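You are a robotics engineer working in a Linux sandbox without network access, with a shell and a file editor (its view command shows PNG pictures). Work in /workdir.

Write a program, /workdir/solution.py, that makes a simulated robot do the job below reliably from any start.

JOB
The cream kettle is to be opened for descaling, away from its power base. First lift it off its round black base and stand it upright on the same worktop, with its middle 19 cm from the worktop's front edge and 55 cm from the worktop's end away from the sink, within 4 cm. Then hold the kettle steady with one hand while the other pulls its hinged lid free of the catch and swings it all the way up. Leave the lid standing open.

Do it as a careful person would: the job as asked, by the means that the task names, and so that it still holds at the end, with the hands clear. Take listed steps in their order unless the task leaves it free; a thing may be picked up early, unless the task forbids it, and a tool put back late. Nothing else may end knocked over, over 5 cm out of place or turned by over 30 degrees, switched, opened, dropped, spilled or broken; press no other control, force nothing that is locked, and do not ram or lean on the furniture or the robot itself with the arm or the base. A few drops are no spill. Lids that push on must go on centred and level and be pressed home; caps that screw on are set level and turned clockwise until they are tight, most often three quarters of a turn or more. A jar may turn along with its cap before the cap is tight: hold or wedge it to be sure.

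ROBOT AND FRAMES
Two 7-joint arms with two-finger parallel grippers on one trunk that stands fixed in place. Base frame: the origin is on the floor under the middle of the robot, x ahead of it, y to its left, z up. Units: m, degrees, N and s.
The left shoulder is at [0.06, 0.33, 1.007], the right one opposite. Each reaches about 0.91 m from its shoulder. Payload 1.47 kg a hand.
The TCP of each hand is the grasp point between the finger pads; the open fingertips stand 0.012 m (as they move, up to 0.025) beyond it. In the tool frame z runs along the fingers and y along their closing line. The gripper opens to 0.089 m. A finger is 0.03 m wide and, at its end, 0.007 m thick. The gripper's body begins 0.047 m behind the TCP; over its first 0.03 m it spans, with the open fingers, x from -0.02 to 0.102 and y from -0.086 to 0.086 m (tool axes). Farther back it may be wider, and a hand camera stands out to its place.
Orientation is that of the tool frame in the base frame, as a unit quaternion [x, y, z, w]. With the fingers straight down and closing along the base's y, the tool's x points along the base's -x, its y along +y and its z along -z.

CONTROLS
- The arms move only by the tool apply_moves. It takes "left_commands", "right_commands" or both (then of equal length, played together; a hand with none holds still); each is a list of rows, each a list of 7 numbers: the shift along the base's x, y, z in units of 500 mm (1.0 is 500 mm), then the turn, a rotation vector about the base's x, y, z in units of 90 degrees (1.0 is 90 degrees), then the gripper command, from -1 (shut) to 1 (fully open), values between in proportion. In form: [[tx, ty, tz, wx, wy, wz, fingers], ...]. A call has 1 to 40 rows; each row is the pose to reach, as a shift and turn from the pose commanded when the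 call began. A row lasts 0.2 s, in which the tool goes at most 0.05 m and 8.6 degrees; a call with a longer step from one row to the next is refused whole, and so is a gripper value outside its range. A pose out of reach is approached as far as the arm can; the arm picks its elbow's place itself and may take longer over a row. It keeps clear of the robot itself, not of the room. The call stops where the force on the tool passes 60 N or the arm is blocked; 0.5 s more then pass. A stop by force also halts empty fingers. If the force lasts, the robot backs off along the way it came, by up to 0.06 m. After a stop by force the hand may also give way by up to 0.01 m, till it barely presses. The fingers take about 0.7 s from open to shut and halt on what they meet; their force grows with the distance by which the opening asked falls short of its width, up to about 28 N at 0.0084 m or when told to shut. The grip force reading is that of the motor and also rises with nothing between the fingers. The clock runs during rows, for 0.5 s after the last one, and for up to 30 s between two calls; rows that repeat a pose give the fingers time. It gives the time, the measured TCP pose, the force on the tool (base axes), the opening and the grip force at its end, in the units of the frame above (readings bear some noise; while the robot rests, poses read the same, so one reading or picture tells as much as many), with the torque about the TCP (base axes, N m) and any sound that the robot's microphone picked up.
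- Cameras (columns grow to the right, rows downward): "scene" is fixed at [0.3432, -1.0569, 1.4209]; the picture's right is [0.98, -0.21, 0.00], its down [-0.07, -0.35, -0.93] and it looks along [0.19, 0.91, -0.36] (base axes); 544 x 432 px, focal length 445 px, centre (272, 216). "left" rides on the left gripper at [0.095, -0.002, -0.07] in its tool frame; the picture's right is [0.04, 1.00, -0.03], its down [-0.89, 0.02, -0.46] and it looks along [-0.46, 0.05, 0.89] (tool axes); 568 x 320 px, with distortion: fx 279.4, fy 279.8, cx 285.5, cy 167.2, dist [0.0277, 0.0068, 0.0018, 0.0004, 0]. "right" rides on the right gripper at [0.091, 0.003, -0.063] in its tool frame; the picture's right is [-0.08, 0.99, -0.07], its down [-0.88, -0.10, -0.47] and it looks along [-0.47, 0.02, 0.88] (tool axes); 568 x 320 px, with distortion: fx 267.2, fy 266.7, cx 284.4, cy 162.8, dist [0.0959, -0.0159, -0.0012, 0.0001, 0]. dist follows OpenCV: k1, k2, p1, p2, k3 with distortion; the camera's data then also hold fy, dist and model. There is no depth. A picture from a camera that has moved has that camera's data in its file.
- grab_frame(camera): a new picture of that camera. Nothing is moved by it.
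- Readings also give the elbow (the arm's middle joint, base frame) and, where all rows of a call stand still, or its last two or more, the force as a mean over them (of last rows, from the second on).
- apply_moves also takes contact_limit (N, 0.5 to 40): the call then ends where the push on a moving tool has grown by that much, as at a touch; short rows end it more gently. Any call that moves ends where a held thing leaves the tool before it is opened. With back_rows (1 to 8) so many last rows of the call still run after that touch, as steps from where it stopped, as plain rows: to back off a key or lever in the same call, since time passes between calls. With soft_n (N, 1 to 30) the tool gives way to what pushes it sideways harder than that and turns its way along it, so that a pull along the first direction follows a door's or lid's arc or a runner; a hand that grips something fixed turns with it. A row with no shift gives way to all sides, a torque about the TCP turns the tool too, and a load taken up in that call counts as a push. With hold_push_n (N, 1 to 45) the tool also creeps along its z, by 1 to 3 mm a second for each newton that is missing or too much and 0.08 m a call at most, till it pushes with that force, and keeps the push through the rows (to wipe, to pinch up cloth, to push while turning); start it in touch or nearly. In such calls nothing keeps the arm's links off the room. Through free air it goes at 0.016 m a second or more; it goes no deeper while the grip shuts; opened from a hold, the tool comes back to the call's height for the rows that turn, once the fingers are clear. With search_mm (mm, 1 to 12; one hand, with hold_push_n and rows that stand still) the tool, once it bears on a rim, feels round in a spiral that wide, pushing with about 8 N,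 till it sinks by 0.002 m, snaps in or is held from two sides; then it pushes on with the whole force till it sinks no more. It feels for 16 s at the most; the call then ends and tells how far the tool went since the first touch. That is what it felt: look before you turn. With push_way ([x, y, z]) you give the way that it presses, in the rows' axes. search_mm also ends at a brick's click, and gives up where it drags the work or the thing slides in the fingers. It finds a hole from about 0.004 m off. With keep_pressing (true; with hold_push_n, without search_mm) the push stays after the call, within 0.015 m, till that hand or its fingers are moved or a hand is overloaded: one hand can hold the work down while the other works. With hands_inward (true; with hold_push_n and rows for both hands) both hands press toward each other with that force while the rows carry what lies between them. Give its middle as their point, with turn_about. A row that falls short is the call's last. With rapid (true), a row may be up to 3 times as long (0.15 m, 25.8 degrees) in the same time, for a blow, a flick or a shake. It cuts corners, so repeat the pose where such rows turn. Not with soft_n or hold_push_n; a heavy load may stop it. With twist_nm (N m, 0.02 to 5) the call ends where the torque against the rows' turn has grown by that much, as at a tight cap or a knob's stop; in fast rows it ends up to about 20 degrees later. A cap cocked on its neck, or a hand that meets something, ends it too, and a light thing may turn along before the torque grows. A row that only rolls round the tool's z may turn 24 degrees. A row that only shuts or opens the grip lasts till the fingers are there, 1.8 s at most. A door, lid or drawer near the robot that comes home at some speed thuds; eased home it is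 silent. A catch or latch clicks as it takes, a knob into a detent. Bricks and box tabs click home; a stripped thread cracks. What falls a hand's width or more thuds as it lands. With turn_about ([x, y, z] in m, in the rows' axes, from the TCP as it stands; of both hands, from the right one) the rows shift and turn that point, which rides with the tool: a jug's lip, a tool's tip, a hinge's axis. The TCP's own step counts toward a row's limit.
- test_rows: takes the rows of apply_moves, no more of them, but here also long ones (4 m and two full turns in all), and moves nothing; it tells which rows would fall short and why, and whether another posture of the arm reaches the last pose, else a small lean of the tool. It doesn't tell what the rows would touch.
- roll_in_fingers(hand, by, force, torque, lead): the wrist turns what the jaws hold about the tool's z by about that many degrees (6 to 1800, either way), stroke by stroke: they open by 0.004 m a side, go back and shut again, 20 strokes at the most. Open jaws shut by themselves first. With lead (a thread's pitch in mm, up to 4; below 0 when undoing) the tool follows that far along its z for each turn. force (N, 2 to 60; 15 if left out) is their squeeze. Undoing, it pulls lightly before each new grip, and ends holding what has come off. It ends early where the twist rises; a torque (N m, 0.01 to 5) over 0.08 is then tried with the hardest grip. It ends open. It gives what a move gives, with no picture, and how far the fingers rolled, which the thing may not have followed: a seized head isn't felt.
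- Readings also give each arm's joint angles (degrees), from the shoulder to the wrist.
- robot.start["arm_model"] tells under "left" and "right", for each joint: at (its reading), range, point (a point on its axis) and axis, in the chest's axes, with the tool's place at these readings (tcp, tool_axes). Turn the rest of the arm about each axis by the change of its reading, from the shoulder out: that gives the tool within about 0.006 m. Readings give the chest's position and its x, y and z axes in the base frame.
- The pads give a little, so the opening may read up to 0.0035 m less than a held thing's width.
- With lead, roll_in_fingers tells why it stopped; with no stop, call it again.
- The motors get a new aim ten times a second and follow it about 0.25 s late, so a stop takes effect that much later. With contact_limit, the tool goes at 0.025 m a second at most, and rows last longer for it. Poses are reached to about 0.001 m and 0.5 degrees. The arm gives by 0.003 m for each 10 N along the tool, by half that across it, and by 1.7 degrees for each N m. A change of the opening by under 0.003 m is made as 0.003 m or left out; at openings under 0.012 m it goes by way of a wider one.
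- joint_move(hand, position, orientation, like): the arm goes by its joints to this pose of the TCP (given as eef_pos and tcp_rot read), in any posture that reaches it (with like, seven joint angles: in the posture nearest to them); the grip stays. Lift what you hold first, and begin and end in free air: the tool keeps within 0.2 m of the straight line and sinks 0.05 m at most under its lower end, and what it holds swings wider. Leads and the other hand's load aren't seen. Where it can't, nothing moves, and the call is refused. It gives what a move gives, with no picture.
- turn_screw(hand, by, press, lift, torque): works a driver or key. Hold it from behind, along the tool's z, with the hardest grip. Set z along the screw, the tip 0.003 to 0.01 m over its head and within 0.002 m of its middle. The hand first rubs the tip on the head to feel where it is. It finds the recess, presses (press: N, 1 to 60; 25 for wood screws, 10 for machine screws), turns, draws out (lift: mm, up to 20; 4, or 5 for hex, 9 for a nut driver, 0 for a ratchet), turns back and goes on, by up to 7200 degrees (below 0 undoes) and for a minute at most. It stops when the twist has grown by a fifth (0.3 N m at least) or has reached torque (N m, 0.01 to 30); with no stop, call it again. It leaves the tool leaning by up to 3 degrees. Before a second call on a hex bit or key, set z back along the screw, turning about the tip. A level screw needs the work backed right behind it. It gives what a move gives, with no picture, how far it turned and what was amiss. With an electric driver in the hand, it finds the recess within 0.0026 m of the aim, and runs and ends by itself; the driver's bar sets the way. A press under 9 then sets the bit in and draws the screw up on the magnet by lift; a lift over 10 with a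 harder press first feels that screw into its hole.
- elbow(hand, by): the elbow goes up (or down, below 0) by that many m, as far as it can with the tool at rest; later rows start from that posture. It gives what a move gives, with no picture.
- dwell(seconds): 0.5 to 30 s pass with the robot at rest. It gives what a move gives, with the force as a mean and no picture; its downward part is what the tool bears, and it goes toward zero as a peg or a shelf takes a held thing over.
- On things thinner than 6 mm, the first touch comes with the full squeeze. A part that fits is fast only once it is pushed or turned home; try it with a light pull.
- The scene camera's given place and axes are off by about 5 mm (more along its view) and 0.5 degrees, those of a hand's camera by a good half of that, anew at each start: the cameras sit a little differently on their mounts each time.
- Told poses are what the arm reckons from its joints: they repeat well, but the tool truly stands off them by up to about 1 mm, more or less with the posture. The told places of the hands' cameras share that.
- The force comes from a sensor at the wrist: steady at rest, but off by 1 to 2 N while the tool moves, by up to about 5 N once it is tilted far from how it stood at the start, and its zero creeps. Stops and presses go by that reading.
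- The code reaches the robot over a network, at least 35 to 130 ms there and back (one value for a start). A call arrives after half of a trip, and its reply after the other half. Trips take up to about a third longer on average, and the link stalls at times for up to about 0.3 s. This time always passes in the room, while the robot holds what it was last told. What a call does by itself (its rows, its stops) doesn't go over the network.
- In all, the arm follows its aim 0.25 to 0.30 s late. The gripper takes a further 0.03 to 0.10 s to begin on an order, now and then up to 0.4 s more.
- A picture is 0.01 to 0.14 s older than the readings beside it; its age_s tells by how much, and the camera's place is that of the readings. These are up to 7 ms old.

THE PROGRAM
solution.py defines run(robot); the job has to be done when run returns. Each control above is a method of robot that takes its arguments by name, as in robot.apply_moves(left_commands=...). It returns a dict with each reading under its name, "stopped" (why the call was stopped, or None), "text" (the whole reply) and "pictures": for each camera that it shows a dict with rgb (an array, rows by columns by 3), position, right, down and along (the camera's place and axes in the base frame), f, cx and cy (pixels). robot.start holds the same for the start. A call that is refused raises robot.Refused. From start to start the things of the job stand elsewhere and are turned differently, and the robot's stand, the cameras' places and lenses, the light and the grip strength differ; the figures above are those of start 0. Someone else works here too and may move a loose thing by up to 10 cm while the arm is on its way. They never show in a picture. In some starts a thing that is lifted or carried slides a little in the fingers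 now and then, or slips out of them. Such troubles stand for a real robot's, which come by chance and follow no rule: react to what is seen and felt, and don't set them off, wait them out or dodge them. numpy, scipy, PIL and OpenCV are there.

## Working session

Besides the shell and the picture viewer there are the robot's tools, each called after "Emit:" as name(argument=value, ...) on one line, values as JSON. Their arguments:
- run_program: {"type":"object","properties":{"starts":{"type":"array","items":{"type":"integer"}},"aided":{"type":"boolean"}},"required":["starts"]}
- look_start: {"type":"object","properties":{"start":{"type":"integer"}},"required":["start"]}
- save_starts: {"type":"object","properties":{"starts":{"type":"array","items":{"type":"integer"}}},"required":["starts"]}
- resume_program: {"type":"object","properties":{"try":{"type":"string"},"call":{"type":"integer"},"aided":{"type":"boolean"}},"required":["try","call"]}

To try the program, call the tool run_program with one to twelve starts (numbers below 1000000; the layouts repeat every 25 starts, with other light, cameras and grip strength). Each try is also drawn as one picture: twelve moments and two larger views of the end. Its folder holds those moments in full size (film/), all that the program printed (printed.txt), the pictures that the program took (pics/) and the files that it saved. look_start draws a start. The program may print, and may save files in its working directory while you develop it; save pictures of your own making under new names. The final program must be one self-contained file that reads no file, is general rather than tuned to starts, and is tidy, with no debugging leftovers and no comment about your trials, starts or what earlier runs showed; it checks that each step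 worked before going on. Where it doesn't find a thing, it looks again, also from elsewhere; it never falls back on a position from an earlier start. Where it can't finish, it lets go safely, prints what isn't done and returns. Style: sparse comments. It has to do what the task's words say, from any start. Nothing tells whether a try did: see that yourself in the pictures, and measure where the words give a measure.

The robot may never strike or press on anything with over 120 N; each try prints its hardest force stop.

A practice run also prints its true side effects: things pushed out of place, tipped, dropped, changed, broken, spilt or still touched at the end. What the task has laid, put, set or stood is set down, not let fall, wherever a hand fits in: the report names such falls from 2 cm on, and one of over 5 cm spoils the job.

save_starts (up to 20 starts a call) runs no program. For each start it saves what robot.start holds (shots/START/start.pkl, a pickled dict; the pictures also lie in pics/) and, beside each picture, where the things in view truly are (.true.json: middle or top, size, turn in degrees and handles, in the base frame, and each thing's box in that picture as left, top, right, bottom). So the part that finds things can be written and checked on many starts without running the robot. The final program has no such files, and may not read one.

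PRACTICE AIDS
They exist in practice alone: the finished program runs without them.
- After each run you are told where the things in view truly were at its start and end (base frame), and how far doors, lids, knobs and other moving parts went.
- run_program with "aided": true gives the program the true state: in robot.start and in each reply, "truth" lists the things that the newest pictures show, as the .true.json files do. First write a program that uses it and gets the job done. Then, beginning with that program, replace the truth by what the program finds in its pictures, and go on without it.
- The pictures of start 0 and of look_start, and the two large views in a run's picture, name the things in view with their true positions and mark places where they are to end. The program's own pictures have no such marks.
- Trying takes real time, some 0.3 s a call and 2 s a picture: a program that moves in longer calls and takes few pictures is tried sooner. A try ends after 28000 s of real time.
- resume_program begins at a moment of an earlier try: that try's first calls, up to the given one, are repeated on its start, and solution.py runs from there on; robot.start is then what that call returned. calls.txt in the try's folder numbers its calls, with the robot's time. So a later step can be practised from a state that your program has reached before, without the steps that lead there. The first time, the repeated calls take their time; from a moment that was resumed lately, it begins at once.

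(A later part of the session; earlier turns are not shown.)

```bash
cd /workdir && ls dev && cat dev/m8.py dev/v.py && cat dev/build.sh
```

```text
a.png
a_head.py
b.png
b_model.py
b_param.py
b_shape.py
build.sh
c_view.py
cal.pkl
cal.py
d.py
d_find.py
e1.py
e2.py
e3.py
e4.py
e5.py
e_move.py
f.py
f_job.py
g_dbg.py
geo.py
j1.py
j2.py
j3.py
j4.py
j5.py
j6.py
j7.py
j8.py
j9.py
kin.py
lib0.py
m1.py
m2.py
m3.py
m4.py
m5.py
m6.py
m7.py
m8.py
mont.py
mv.py
o.py
r.py
sub.py
t.py
v.py
Z=np.array([0,0,1.])
def unit(yaw): return np.array([np.cos(np.radians(yaw)),np.sin(np.radians(yaw)),0])
rv=lambda v:Rot.from_rotvec(v,degrees=True).as_matrix()
def pts(g):
    g.pic('scene'); T=g.T; return np.array([T['kettle lid']['pivot'],T['kettle lid']['handles'][0],T['kettle']['centre'],*T['kettle'].get('handles',[])])
def run(robot):
    g=Rig(robot); g.show=lambda *a:None; op=lambda o:o/0.0443-1
    P0=pts(g); yaw=g.T['kettle']['yaw']; B0=rv(Z*yaw); c0=P0[0]-B0@[0.062,0,0.199]; loc=(P0-c0)@B0
    def kp():
        P=pts(g); A=Rot.align_vectors(P-P.mean(0),loc-loc.mean(0))[0].as_matrix(); return P.mean(0)-A@loc.mean(0),A
    for pitch,roll,hy,dy,z,o1,lean,back in VARS:
        c,A=kp(); B=rv(Z*g.T['kettle']['yaw']); c=g.T['kettle lid']['pivot']-B@[0.062,0,0.199]; e,y=B.T[:2]
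        Q=B@aim(hy,pitch)@rv(Z*roll); gl=np.array([0.1245 if roll<60 else 0.083,dy,z]); h=c+B@gl; out=[]
        def rep(tag):
            o=g.last; k,A=kp(); q,_=g.pose('right')
            out.append(f"{tag} {-o['right_ft_force'][2]:.0f}N {o['right_opening']*1000:.0f}/{o['right_finger_force']:.0f} r"+','.join(f'{v:.0f}' for v in Rot.from_matrix(B.T@A).as_rotvec(degrees=True))+' s'+','.join(f'{v:.0f}' for v in (((q-k)@A-gl)*1000)[1:]))
            return Rot.from_matrix(B.T@A).magnitude()<0.4
        g.move('right',h-0.07*Q[:,2],Q,grip=op(o1)); g.move('right',h,Q,contact_limit=4,step=0.003)
        if g.last['stopped']: rep('STOP')
        else:
            g.move('right',grip=-1,hold=3); Q2=rv(e*lean+y*back)@Q; up=h+0.055*Z
            g.move('right',h+0.02*Z,Q2,step=0.003); g.move('right',up,Q2,step=0.003); ok=rep('up')
            for k in range(2):
                if not ok: break
                for _ in range(3):
                    g.move('right',up+0.03*y,Q2,step=0.004); g.move('right',up,Q2,step=0.004)
                ok=rep('moved')
                if k==0 and ok: g.move('right',grip=op(g.last['right_opening']-0.002),hold=3)
            k,A=kp(); q,Qn=g.pose('right'); D=B0@A.T
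            g.move('right',c0+D@(q-k)+0.025*Z,D@Qn,step=0.004,turn=3); k,A=kp(); q,Qn=g.pose('right'); D=rv(Z*g.T['kettle']['yaw'])@A.T
            g.move('right',np.r_[k[:2],c0[2]]+D@(q-k),D@Qn,step=0.003); g.move('right',grip=op(0.042),hold=3)
        q,Qn=g.pose('right'); g.move('right',q-0.07*Qn[:,2],Qn)
        print((pitch,roll,hy,dy,z,lean,back),' | '.join(out))
VARS=[(47,0,90,-0.003,0.134,0.032,0,0),(47,0,96,0.002,0.11,0.032,0,0),(47,0,96,0.002,0.11,0.032,0,7),(47,0,96,0.002,0.11,0.032,6,7),(47,0,92,0.001,0.128,0.032,6,7),(46,12,99,0.002,0.105,0.038,5,0),(25,25,103,0.002,0.11,0.046,0,0)]
cd /workdir/dev
F="a_head.py b_shape.py b_model.py c_view.py d_find.py e_move.py f_job.py"
if [ "$1" = final ]; then cat $F | grep -v '# DEV' > ../solution.py; else cat $F g_dbg.py > ../solution.py; fi
python3 -c "
import sys; sys.dont_write_bytecode=True; sys.path.insert(0,'/workdir'); import solution as s, numpy as np, kin
assert np.allclose(s.aim(33,21),kin.aim(33,21))"
```

```bash
cd /workdir && cat dev/f_job.py
```

```text
# ---------------------------------------------------------------- the job

POSTURES = {"left": [12, -36, -30, 130, 62, 68, -90], "right": [0, -45, 5, 130, 0, 45, 0]}
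LOOKOUTS = {"left": (np.array([0.46, 0.32, 1.27]), -60, 8), "right": (np.array([0.5, -0.32, 1.27]), 5, 22)}


class Job:
    def __init__(self, robot):
        self.robot = robot
        self.arms = Arms(robot)
        self.mounts = dict.fromkeys((*HANDS, "scene"), np.zeros(3))
        self.kettle = self.top = self.goal = self.inward = None
        self.overview = []
        self.undone = ["the kettle doesn't stand at its place", "its lid isn't standing open"]

    def view(self, shot):
        return View(*shot, self.mounts[shot[0]])

    def look(self, *cameras):
        return [self.view(self.arms.shot(camera)) for camera in cameras]

    def go_to_lookouts(self, swing=0):
        for hand, (position, yaw, pitch) in LOOKOUTS.items():
            here, facing = self.arms.pose(hand)
            if here[2] < position[2] - 0.05:
                self.arms.move(hand, np.append(here[:2], position[2] - 0.05), facing, contact_limit=10)
            self.arms.grip[hand] = 1.0
            self.arms.move(hand, position, aim(yaw + swing, pitch))

    def survey(self):
        arms = self.arms
        shots = [(camera, picture, arms.hands()) for camera, picture in self.robot.start["pictures"].items()]
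        for hand, (position, yaw, pitch) in LOOKOUTS.items():
            if arms.read(hand, "opening") < 0.087:
                arms.set_opening(hand, 0.089)
            arms.take_posture(hand, position, aim(yaw, pitch), POSTURES[hand])
        position, yaw, pitch = LOOKOUTS["left"]
        arms.go("left", position + [0.02, -0.15, 0], aim(yaw - 22, pitch + 17))
        shots.append(arms.shot("left"))
        arms.go("left", position, aim(yaw, pitch))
        shots += [arms.shot(hand) for hand in HANDS]
        for hand in HANDS:
            own = [shot for shot in shots if shot[0] == hand and shot[2][hand][2] > 0.087]
            self.mounts[hand] = fit_mount([self.view(shot) for shot in own], [shot[2][hand][:2] for shot in own])
        self.overview = [self.view(shot) for shot in shots]

        views = self.locate(self.overview[-2:])
        sized, _ = fit_kettle(views, self.kettle, free_size=True)
        if abs(sized.size - 1) > 0.025:
            self.kettle = sized
        self.top = self.kettle.foot[2] - BASE_SEAT
        for swing in (-20, 20, None):
            self.goal, self.inward, support = find_goal(self.overview, self.kettle.foot, self.top)
            if support > 0.3:
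                return
            if swing:
                self.go_to_lookouts(swing)
                self.overview += self.look(*HANDS)
        raise Trouble("the worktop's edges weren't found")

    def recognise(self, views):
        """The kettle near where it was, or else anywhere in these views, and how well it fits."""
        kettle, share = self.kettle, 0.0
        if kettle:
            kettle, share = fit_kettle(views, kettle, free_tilt=kettle.tilt > 0.1)
            if share < 0.75 or length(kettle.foot - self.kettle.foot) > 0.01:
                kettle, share = fit_kettle(views, kettle, free_tilt=True)
        if share < 0.75:
            others = self.look(*(c for c in (*HANDS, "scene") if c not in [view.camera for view in views]))
            return max((kettle, share), search_kettle(views + others, self.kettle, self.top), key=lambda fit: fit[1])
        return kettle, share

    def locate(self, views):
        """Find the kettle in these views or, with the hands free, from elsewhere."""
        kettle, share = self.recognise(views)
        for swing in (0, 25, -25):
            if share < 0.55 and min(self.arms.grip.values()) > -1:
                self.go_to_lookouts(swing)
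                views = self.look(*HANDS)
                kettle, share = self.recognise(views)
        if share < 0.55:
            raise Trouble("no upright kettle was found")
        if kettle.tilt < 3:
            on_base = self.top is None or kettle.foot[2] > self.top + 0.6 * BASE_SEAT
            kettle, _ = fit_kettle(views, replace(kettle, axes=turn(kettle.yaw * UP), on_base=on_base))
            kettle.seat = kettle.foot if on_base else kettle.seat
        self.kettle = kettle
        dbg(self, "locate", kettle, share)  # DEV
        return views

    def close_in(self, hand, *stations):
        """Go by the stations toward the kettle, and begin anew whenever it is seen to have moved."""
        for _ in range(4):
            for station in stations:
                position, axes = station(self.kettle)
                near = min(position[2], self.arms.pose(hand)[0][2]) < self.kettle.on_lid(KNOB)[2] + 0.035
                self.arms.go(hand, position, axes, **({"contact_limit": 5} if near else {}))
                self.locate(self.look(hand))
                if self.arms.miss(hand, *station(self.kettle)) > 0.012:
                    break
            else:
                return
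        raise Trouble("the kettle keeps moving")

    def let_go(self, hand, distance):
        if self.arms.grip[hand] < 1:
            self.arms.set_opening(hand, max(0.038, self.arms.read(hand, "opening") + 0.008))
            self.arms.back_off(hand, distance)
            self.arms.set_opening(hand, 0.089)

    def placed(self, within):
        kettle = self.kettle
        return (length((kettle.at(MIDDLE) - self.goal)[:2]) < within and kettle.tilt < 3
                and abs(kettle.foot[2] - self.top) < 0.012)

    def take_handle(self, pitch):
        """Grip the handle's bar from the side, so that the pads bear the kettle's leverage."""
        arms = self.arms

        def pose(kettle, back=0.0, above=0.0, pitch=pitch):
            return kettle.at(CARRY_GRIP + [0, -back, above]), kettle.axes @ aim(90, pitch)

        if self.kettle.on_base and arms.pose("right")[0][2] > self.top + 0.32:
            # Lining the forearm up with the grip keeps the wrist off its limits.
            way, shoulder = heading(self.kettle.yaw + 90), np.array([0.06, -0.33, LOOKOUTS["right"][0][2]])
            reach = unit((self.kettle.at(CARRY_GRIP) - 0.22 * way - shoulder) * [1, 1, 0])
            arms.take_posture("right", shoulder + 0.24 * reach + 0.22 * way, aim(self.kettle.yaw + 90, 28), POSTURES["right"])
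        self.close_in("right", lambda k: pose(k, 0.105, 0.13, 33), lambda k: pose(k, 0.07, 0.06))
        if self.kettle.on_base:
            self.top = self.kettle.foot[2] - BASE_SEAT
        arms.set_opening("right", 0.044)
        arms.go("right", *pose(self.kettle, 0.008), within=0.006, contact_limit=4)
        arms.set_opening("right", 0.032)
        arms.move("right", *pose(self.kettle), pace=0.002, contact_limit=3)
        if arms.miss("right", *pose(self.kettle)) > 0.008:
            raise Trouble("the fingers didn't get round the handle")
        unloaded = arms.read("right", "ft_force")[2]
        arms.shut_on("right", "handle")
        return unloaded

    def carry(self, unloaded):
        """Lift the kettle and carry it low over the worktop, round the mugs, to above its place."""
        arms, start = self.arms, self.kettle
        position, axes = arms.pose("right")
        grip, grip_axes = start.local(position), start.axes.T @ axes
        fresh = self.look("left", "scene")
        weights = [4, 2] + [5 / len(self.overview)] * len(self.overview)
        mugs = np.reshape([c for channel in (0, 2) for c in find_mug(fresh + self.overview, weights, self.top, channel)], (-1, 3))
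        path = np.vstack([[*start.foot[:2], start.yaw], plan_path(start, self.goal, self.inward - 108, mugs)])
        beneath = BASE_RIM * (gaps(path, FOOTPRINT[:1], np.array([[*start.seat[:2], BASE_RADIUS]])).ravel() < 0.035)
        blocked = gaps(path, FOOTPRINT, mugs).min((1, 2), initial=1.0) < -0.015
        dbg(self, "path", None, gaps(path, FOOTPRINT, mugs).min(initial=1.0), gaps(path[-1:], STEADYING_HAND, mugs).min(initial=1.0), len(mugs))  # DEV
        if blocked[-1]:
            raise Trouble("a mug stands where the kettle is to go")
        beneath[np.convolve(blocked, np.ones(3), "same") > 0] = MUG_HEIGHT

        def seen_sag():
            """How far the foot's lowest edge hangs under where the grip should hold it."""
            position, axes = arms.pose("right")
            held = replace(start, axes=axes @ grip_axes.T, on_base=False)
            held = replace(held, foot=held.foot + position - held.at(grip))
            self.kettle = held
            if arms.read("right", "opening") < 0.015:
                raise Trouble("the kettle slipped out of the fingers")
            seen, share = fit_kettle(self.look(*HANDS), held, free_tilt=True)
            dbg(self, "held", seen, share, unloaded - arms.read("right", "ft_force")[2], arms.read("right", "opening"), *(seen.local(position) - grip))  # DEV
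            if share < 0.5:
                if unloaded - arms.read("right", "ft_force")[2] < 4:
                    raise Trouble("the hand no longer bears the kettle")
                return 0.01
            self.kettle = seen
            if seen.tilt > 14 or length(seen.local(position) - grip) > 0.02:
                raise Trouble("the kettle slid in the fingers")
            return np.clip(held.foot[2] - seen.at(FOOT_RADIUS * spokes(16))[:, 2].min(), 0.0, 0.024)

        def feel():
            return np.r_[arms.read("right", "opening") / 0.0015, arms.read("right", "ft_force")[2] / 3]

        sag, felt = 0.0, feel()
        for (x, y, yaw), height in zip(path, beneath):
            for _ in range(6):
                target = replace(start, foot=np.array([x, y, self.top + height + 0.012 + sag]), axes=turn(yaw * UP))
                pose = target.at(grip), target.axes @ grip_axes
                rise = (pose[0] - arms.pose("right")[0])[2]
                if rise > 0.003:
                    arms.nudge("right", rise * UP, pace=0.003)
                if np.abs(feel() - felt).max() < 1:
                    arms.move("right", *pose, pace=0.005, contact_limit=6)
                    if np.abs(feel() - felt).max() < 1 and arms.miss("right", *pose) < 0.008:
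                        break
                sag, felt = seen_sag(), feel()
            else:
                raise Trouble("the kettle can't be carried on")
            self.kettle = replace(target, foot=np.array([x, y, self.top]), on_base=False)

    def set_down(self, unloaded):
        """Lower the hand until what is beneath has taken the kettle's weight."""
        for _ in range(50):
            load = unloaded - self.arms.read("right", "ft_force")[2]
            if load < 2 or self.arms.pose("right")[0][2] < self.top + CARRY_GRIP[2] - 0.02:
                return
            self.arms.nudge("right", -np.clip(0.0004 * load, 0.001, 0.004) * UP, pace=0.002)

    def relocate(self):
        misses = 0
        for _ in range(8):
            try:
                unloaded = self.take_handle(pitch=47 if misses < 2 else 38)
            except Trouble as trouble:
                print(f"Trying again: {trouble}.")
                misses += 1
            else:
                try:
                    self.carry(unloaded)
                except Trouble as trouble:
                    print(f"Setting the kettle down: {trouble}.")
                finally:
                    self.set_down(unloaded)
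            self.let_go("right", 0.14)
            self.locate(self.look(*HANDS))
            if self.placed(within=0.017):
                return
        raise Trouble("the kettle couldn't be brought to its place")

    def steady(self):
        """Hold the handle low, leaning so that the grip keeps the kettle's far side down."""
        def pose(kettle, back=0.0, pitch=17):
            axes = kettle.axes @ turn([0, -5.5, 0]) @ aim(105, pitch)
            return kettle.at(STEADY_GRIP) - back * axes[:, 2], axes

        self.arms.set_opening("right", 0.049)
        self.close_in("right", lambda k: pose(k, 0.09, 28))
        if not self.placed(within=0.02):
            raise Trouble("the kettle has left its place")
        self.arms.go("right", *pose(self.kettle), within=0.006, contact_limit=4)
        self.arms.shut_on("right", "handle")
        self.arms.nudge("right", -0.002 * UP)

    def take_knob(self, higher):
        """Grip the knob from the spout's side, where the elbow has the leverage for a stiff catch."""
        def pose(kettle, back=0.0, yaw=16, pitch=12):
            axes = kettle.axes @ turn([0, kettle.lid, 0]) @ aim(yaw, pitch)
            return kettle.on_lid(KNOB + (0.009 + higher) * UP) - (0.01 + back) * axes[:, 2], axes

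        self.close_in("left", lambda k: pose(k, 0.12, 40, 25), lambda k: pose(k, 0.065, 28, 24))
        self.arms.set_opening("left", 0.049)
        self.arms.go("left", *pose(self.kettle), within=0.006, contact_limit=4)
        unloaded = self.arms.read("left", "ft_force")
        self.arms.shut_on("left", "knob")
        return unloaded

    def release_catch(self, feel):
        """Pull the knob straight up while the other hand twists and bears down against the pull."""
        axis, pulls, braces = self.kettle.axes[:, 1], 0, 0
        try:
            while pulls < 25:
                angle, torque, _ = feel()
                if angle > 6 and torque < 0.6:
                    return
                if torque > 0.7 and braces < 10:
                    self.arms.nudge("right", -0.0015 * UP, -2.5 * axis, pace=0.002)
                    braces += 1
                if torque > 3.4 or not self.arms.nudge("left", 0.002 * UP, pace=0.001):
                    break
                pulls += 1
            for _ in range(pulls):
                if feel()[1] > 0.4:
                    self.arms.nudge("left", -0.002 * UP)
            raise Trouble("the catch doesn't give")
        finally:
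            if braces:
                self.arms.nudge("right", 0.001 * braces * UP, 2.5 * braces * axis, pace=0.004)

    def swing_lid(self, unloaded):
        arms, kettle = self.arms, self.kettle
        hinge, axis = kettle.at(HINGE), kettle.axes[:, 1]

        def bearing():
            x, _, z = kettle.local(arms.pose("left")[0]) - HINGE
            return np.degrees(np.arctan2(z, -x))

        def feel():
            """The lid's angle, the torque against opening it, and the force that serves nothing."""
            for hand, what in (("left", "knob"), ("right", "handle")):
                if arms.read(hand, "opening") < 0.012:
                    raise Trouble(f"the {what} slipped out of the fingers")
            force = arms.read("left", "ft_force") - unloaded
            lever = np.cross(axis, arms.pose("left")[0] - hinge)
            dbg3(self, bearing() - shut, -force @ lever, length(force - force @ unit(lever) * unit(lever)))  # DEV
            return bearing() - shut, -force @ lever, force - force @ unit(lever) * unit(lever)

        shut = bearing() - kettle.lid
        self.release_catch(feel)
        angle, torque, strain = feel()
        running = 0.0
        for _ in range(40):
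            near_stop = angle > LID_OPEN - 9
            if near_stop and (angle > LID_OPEN + 12 or angle > LID_OPEN - 2 and torque > running + 0.3 or torque > 1.2):
                return
            running = running if near_stop else torque
            step = 0 if length(strain) > 8 else np.clip(LID_OPEN - 6 - angle, 2, 10)
            arms.nudge("left", 0.0003 * strain * (length(strain) > 2.5), step * axis, pace=0.003,
                       turn_about=(hinge - arms.pose("left")[0]).tolist())
            angle, torque, strain = feel()
            if torque > 1.2 and angle < LID_OPEN - 9:
                raise Trouble("the lid is blocked")

    def open_lid(self):
        for attempt in range(5):
            try:
                self.steady()
                self.swing_lid(self.take_knob(higher=0.002 * (attempt % 2)))
            except Trouble as trouble:
                print(f"Trying again: {trouble}.")
            print(len(DBG3), max(DBG3, key=lambda d: d[1], default=0), *DBG3[-2:]); DBG3.clear()  # DEV
            self.let_go("left", 0.06)
            self.let_go("right", 0.1)
            kettle = self.kettle
            self.arms.move("left", kettle.at([-0.12, -0.12, 0.35]), kettle.axes @ aim(50, 20))
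            self.arms.move("right", kettle.at([0.16, -0.13, 0.24]), kettle.axes @ aim(118, 5))
            views = self.look(*HANDS)
            angle = lid_angle(views, kettle)
            self.kettle = replace(kettle, lid=angle if angle > 5 else 0)
            views = self.locate(views)
            dbg(self, "lid", None, angle, lid_angle(views, self.kettle))  # DEV
            if lid_angle(views, self.kettle) > LID_OPEN - 6:
                return
            if not self.placed(within=0.02):
                self.relocate()
        raise Trouble("the lid wouldn't stay open")

    def do(self):
        self.survey()
        dbg(self, "goal", None, *self.goal, self.inward, *np.ravel(DBG))  # DEV
        self.relocate()
        place = self.undone.pop(0)
        self.open_lid()
        self.undone = [place]
        if not self.placed(within=0.03):
            raise Trouble("the kettle shifted while its lid was opened")


def run(robot):
    job = Job(robot)
    try:
        job.do()
        print("Done: the kettle stands at its place with its lid open.")
    except (Trouble, robot.Refused) as trouble:
        print(f"Not done: {' and '.join(job.undone)} ({trouble}).")
        for hand in HANDS:
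            job.let_go(hand, 0.1)
```

```bash
cd /workdir && cat dev/a_head.py dev/b_shape.py dev/e_move.py
```

```text
"""Lift the kettle off its base, stand it at the asked place and open its lid."""
from dataclasses import dataclass, replace

import cv2
import numpy as np
from scipy.optimize import least_squares
from scipy.spatial.transform import Rotation

FROM_FRONT, FROM_END = 0.19, 0.55
HANDS = ("left", "right")
UP = np.array([0.0, 0.0, 1.0])

# Kettle frame: origin in the middle of the foot, x toward the handle, z up.
MIDDLE = np.array([0.016, 0.0, 0.0])  # between the body's axis and the middle of the whole outline
CARRY_GRIP = np.array([0.1235, -0.003, 0.134])
STEADY_GRIP = np.array([0.1255, -0.004, 0.107])
KNOB = np.array([-0.012, 0.0, 0.222])
HINGE = np.array([0.062, 0.0, 0.199])
LID_OPEN = 82.0
FOOT_RADIUS = 0.078
BASE_RADIUS, BASE_SEAT, BASE_RIM = 0.089, 0.016, 0.023
MUG_RADIUS, MUG_HEIGHT = 0.039, 0.095


class Trouble(Exception):
    """A step did not work."""


def heading(yaw):
    return np.array([np.cos(np.radians(yaw)), np.sin(np.radians(yaw)), 0.0])


def spokes(count):
    return np.array([heading(360 * i / count) for i in range(count)])


def turn(vector):
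    return Rotation.from_rotvec(vector, degrees=True).as_matrix()


def turn_between(start, end):
    return Rotation.from_matrix(end @ start.T).as_rotvec(degrees=True)


def length(vector):
    return np.linalg.norm(vector, axis=-1)


def unit(vector):
    return vector / np.maximum(length(vector), 1e-9)[..., None]


def grid(*axes):
    return np.stack(np.meshgrid(*axes, indexing="ij"), -1).reshape(-1, len(axes))


def aim(yaw, pitch):
    """Tool axes with the fingers toward yaw, pitched down, and the camera on top."""
    return turn(yaw * UP) @ turn([0, pitch + 90, 0]) @ turn(180 * UP)


# ---------------------------------------------------------------- shapes

DARK, LIGHT, UNSURE = range(3)


def subdivide(points, step):
    points = np.array(points, float)
    pieces = [np.linspace(a, b, int(np.ceil(length(b - a) / step)), endpoint=False)
              for a, b in zip(points, points[1:])]
    return np.vstack(pieces + [points[-1:]])


def skin(rings):
    beside = np.roll(rings, 1, axis=1)
    return np.stack([rings[:-1], beside[:-1], beside[1:], rings[1:]], 2).reshape(-1, 4, 3)


def lathe(profile, sides=36):
    return skin(np.array([r * spokes(sides) + z * UP for r, z in subdivide(profile, 0.015)]))


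def tube(path, radius):
    """A round bar along a path in the x-z plane."""
    path = np.insert(subdivide(path, 0.01), 1, 0.0, axis=1)
    across = np.cross(unit(np.gradient(path, axis=0)), [0, 1, 0])
    angle = np.radians(np.arange(0, 360, 24))[:, None]
    return skin(path[:, None] + radius * (np.cos(angle) * across[:, None] + np.sin(angle) * [0, 1, 0]))


def box(x, y, z):
    rim = np.array([[x[0], y[0]], [x[1], y[0]], [x[1], y[1]], [x[0], y[1]]])
    rim = subdivide([*rim, rim[0]], 0.012)[:-1]
    middle = np.tile(rim.mean(0), (len(rim), 1))
    layers = [(middle, z[0]), *((rim, h) for h, in subdivide([[z[0]], [z[1]]], 0.012)), (middle, z[1])]
    return skin(np.array([np.insert(ring, 2, h, axis=1) for ring, h in layers]))


def bend(start, corner, end):
    s = np.linspace(0, 1, 7)[:, None]
    return (1 - s) ** 2 * start + 2 * s * (1 - s) * np.array(corner) + s ** 2 * end


# ---------------------------------------------------------------- moving

def gaps(path, outline, obstacles):
    """Clearances between an outline of circles, placed at each (x, y, yaw), and the obstacles."""
    centres = path[:, :2] @ [1, 1j] + np.exp(1j * np.radians(path[:, 2])) * (outline[:, :2] @ [1, 1j])[:, None]
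    return np.abs(centres.T[..., None] - obstacles[:, :2] @ [1, 1j]) - outline[:, 2:] - obstacles[:, 2]


def plan_path(kettle, goal, yaw, mugs):
    """Waypoints (x, y, yaw) for the kettle's foot that bend round behind the mugs."""
    start = np.array([*kettle.foot[:2], kettle.yaw])
    end = np.array([*(goal - turn(yaw * UP) @ MIDDLE)[:2], yaw])
    scale = np.array([1, 1, 0.0025])
    share = np.linspace(0, 1, 3 + int(length((end - start) * scale) / 0.028))[1:, None]

    def cost(x):
        path = np.vstack([start, x.reshape(-1, 3) / scale])
        passed = np.vstack([path[1:], (path[1:] + path[:-1]) / 2])
        return np.concatenate([
            (np.diff(path, axis=0) * scale).ravel(),
            2 * np.minimum(gaps(passed, FOOTPRINT * kettle.size, mugs) - 0.035, 0).ravel(),
            4 * np.minimum(gaps(path[-1:], STEADYING_HAND, mugs) - 0.015, 0).ravel(),
            4 * np.maximum(path[:, 0] - max(start[0] + 0.02, goal[0] + 0.2), 0),
            (path[-1] - end) * scale * [10, 10, 2]])

    guess = start + (end - start) * share ** [4, 1, 1]
    return least_squares(cost, (guess * scale).ravel(), max_nfev=60).x.reshape(-1, 3) / scale


class Arms:
    """The robot's controls, with its latest readings."""

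    def __init__(self, robot):
        self.robot = robot
        self.state = robot.start
        self.grip = dict.fromkeys(HANDS, 1.0)

    def read(self, hand, name):
        return np.array(self.state[f"{hand}_{name}"], float)

    def pose(self, hand):
        return self.read(hand, "eef_pos"), Rotation.from_quat(self.read(hand, "tcp_rot")).as_matrix()

    def hands(self):
        return {hand: (*self.pose(hand), float(self.read(hand, "opening"))) for hand in HANDS}

    def shot(self, camera):
        return camera, self.robot.grab_frame(camera=camera)["pictures"][camera], self.hands()

    def play(self, hand, steps, **options):
        """Run rows of shift and turn; tells whether they ran to their end."""
        rows = [[*(np.array(step) / [0.5, 0.5, 0.5, 90, 90, 90]).tolist(), self.grip[hand]] for step in steps]
        self.state = self.robot.apply_moves(**{f"{hand}_commands": rows}, **options)
        return not self.state["stopped"]

    def nudge(self, hand, shift, rotation=(0, 0, 0), pace=0.03, **options):
        count = int(np.clip(np.ceil(max(length(shift) / pace, length(rotation) / min(7, 700 * pace))), 1, 40))
        return self.play(hand, np.linspace(0, np.r_[shift, rotation], count + 1)[1:], **options)

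    def move(self, hand, position, axes, **options):
        here, facing = self.pose(hand)
        return self.nudge(hand, position - here, turn_between(facing, axes), **options)

    def miss(self, hand, position, axes):
        here, facing = self.pose(hand)
        return max(length(position - here), 0.001 * length(turn_between(facing, axes)))

    def go(self, hand, position, axes, within=0.02, **options):
        if not self.move(hand, position, axes, **options) and self.miss(hand, position, axes) > 0.003:
            raise Trouble(f"the {hand} hand met something on its way")
        if self.miss(hand, position, axes) > within:
            raise Trouble(f"the {hand} hand can't reach its place")

    def back_off(self, hand, distance):
        self.nudge(hand, -distance * self.pose(hand)[1][:, 2], contact_limit=10)

    def set_opening(self, hand, opening):
        self.grip[hand] = float(np.clip(opening / 0.0443 - 1, -1, 1))
        self.play(hand, np.zeros((3, 6)))

    def shut_on(self, hand, what):
        self.set_opening(hand, 0.0)
        if not 0.018 < self.read(hand, "opening") < 0.031:
            raise Trouble(f"the {hand} fingers didn't close on the {what}")

    def take_posture(self, hand, position, axes, like):
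        """Go to a pose by the joints, with the elbow placed as in like."""
        model, chest = self.robot.start["arm_model"][hand], np.array(self.state["chest position"])

        def misfit(angles):
            tcp, tool = np.array(model["tcp"]), np.array(model["tool_axes"]).T
            for i in reversed(range(7)):
                rotation = turn(unit(np.array(model["axis"][i])) * (angles[i] - model["at"][i]))
                tcp, tool = model["point"][i] + rotation @ (tcp - model["point"][i]), rotation @ tool
            return np.r_[chest + tcp - position, 0.005 * turn_between(tool, axes), 0.05 * (angles[2] - like[2])]

        angles = least_squares(misfit, np.array(like, float)).x
        self.state = self.robot.joint_move(hand=hand, position=position.tolist(), like=angles.tolist(),
                                           orientation=Rotation.from_matrix(axes).as_quat().tolist())
        if self.miss(hand, position, axes) > 0.02:
            raise Trouble(f"the {hand} arm didn't reach its posture")
```

Emit:
resume_program(try="022_start57", call=86, aided=true)

```text
start 57: the program ran to its end; ended at 476 s after 175 calls; force stops 0; side effects: kettle base was pushed out of place; picture: runs/026_start57/film.png
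truly, at the start (base frame, m): kettle middle [0.726, -0.163, 1.019], turned -85.0 degrees; right worktop top [0.657, -0.031, 0.905], turned -83.0 degrees; kettle lid middle [0.724, -0.135, 1.119], turned to -0.0 degrees (shut 0.0, open 82.0); mug middle [0.444, -0.185, 0.952], turned 135.0 degrees; mug middle [0.435, -0.33, 0.952], turned 91.0 degrees
truly, at the end (base frame, m): kettle middle [0.616, -0.033, 1.003], turned -120.0 degrees; right worktop top [0.657, -0.031, 0.905], turned -83.0 degrees; kettle lid middle [0.631, -0.009, 1.103], turned to -0.0 degrees (shut 0.0, open 82.0); mug middle [0.444, -0.185, 0.952], turned 135.0 degrees; kettle switch middle [0.521, -0.005, 0.927], turned to 0.0 degrees (shut 0.0, open 14.0); mug middle [0.435, -0.33, 0.952], turned 91.0 degrees; kettle base middle [0.785, -0.249, 0.916], turned -82.0 degrees; top drawer middle [0.6, -0.094, 0.782], slid to 0.0 (shut 0.0, open 0.475); tap spout middle [0.742, 0.655, 1.177], turned to 0.0 degrees (shut 0.0, open 60.0)
truly, parts that move: kettle lid turns from 0 (shut) to 82 (open) degrees: -0 at the start, -0 to -0 on the way, -0 at the end; kettle switch turns from 0 (shut) to 14 (open) degrees: 0 at the start, 0 to 0 on the way, 0 at the end; top drawer slides from 0 (shut) to 475 (open) mm: 0 at the start, 0 to 0 on the way, 0 at the end; tap spout turns from 0 (shut) to 60 (open) degrees: 0 at the start, 0 to 0 on the way, 0 at the end; second drawer slides from 0 (shut) to 475 (open) mm: 0 at the start, 0 to 0 on the way, 0 at the end
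(47, 0, 90, -0.003, 0.134, 0, 0) up 14N 27/28 r-1,-2,2 s-0,1 | moved 14N 27/28 r-2,-2,3 s-0,1 | moved 7N 26/16 r-4,-6,-52 s-12,31
(47, 0, 96, 0.002, 0.11, 0, 0) up 14N 30/27 r-2,-5,5 s-1,2 | moved 14N 31/27 r-2,-7,5 s-1,3 | moved 6N 28/5 r-0,-1,-21 s-20,52
(47, 0, 96, 0.002, 0.11, 0, 7) up 14N 32/28 r-2,-1,4 s-1,2 | moved 6N 23/28 r-11,0,-52 s7,16
(47, 0, 96, 0.002, 0.11, 6, 7) up 14N 34/26 r3,-3,15 s0,3 | moved 14N 34/26 r3,-3,14 s1,3 | moved 14N 37/18 r0,-8,16 s1,5
(47, 0, 92, 0.001, 0.128, 6, 7) up 14N 32/26 r2,1,10 s1,2 | moved 14N 33/27 r2,-2,11 s1,3 | moved 14N 36/16 r-1,-7,8 s4,4
(46, 12, 99, 0.002, 0.105, 5, 0) up 14N 35/26 r2,-2,11 s1,1 | moved 14N 35/26 r2,-3,11 s1,2 | moved 14N 38/16 r-1,-8,11 s3,5
(25, 25, 103, 0.002, 0.11, 0, 0) up 2N 26/6 r-13,6,-77 s-2,37
```

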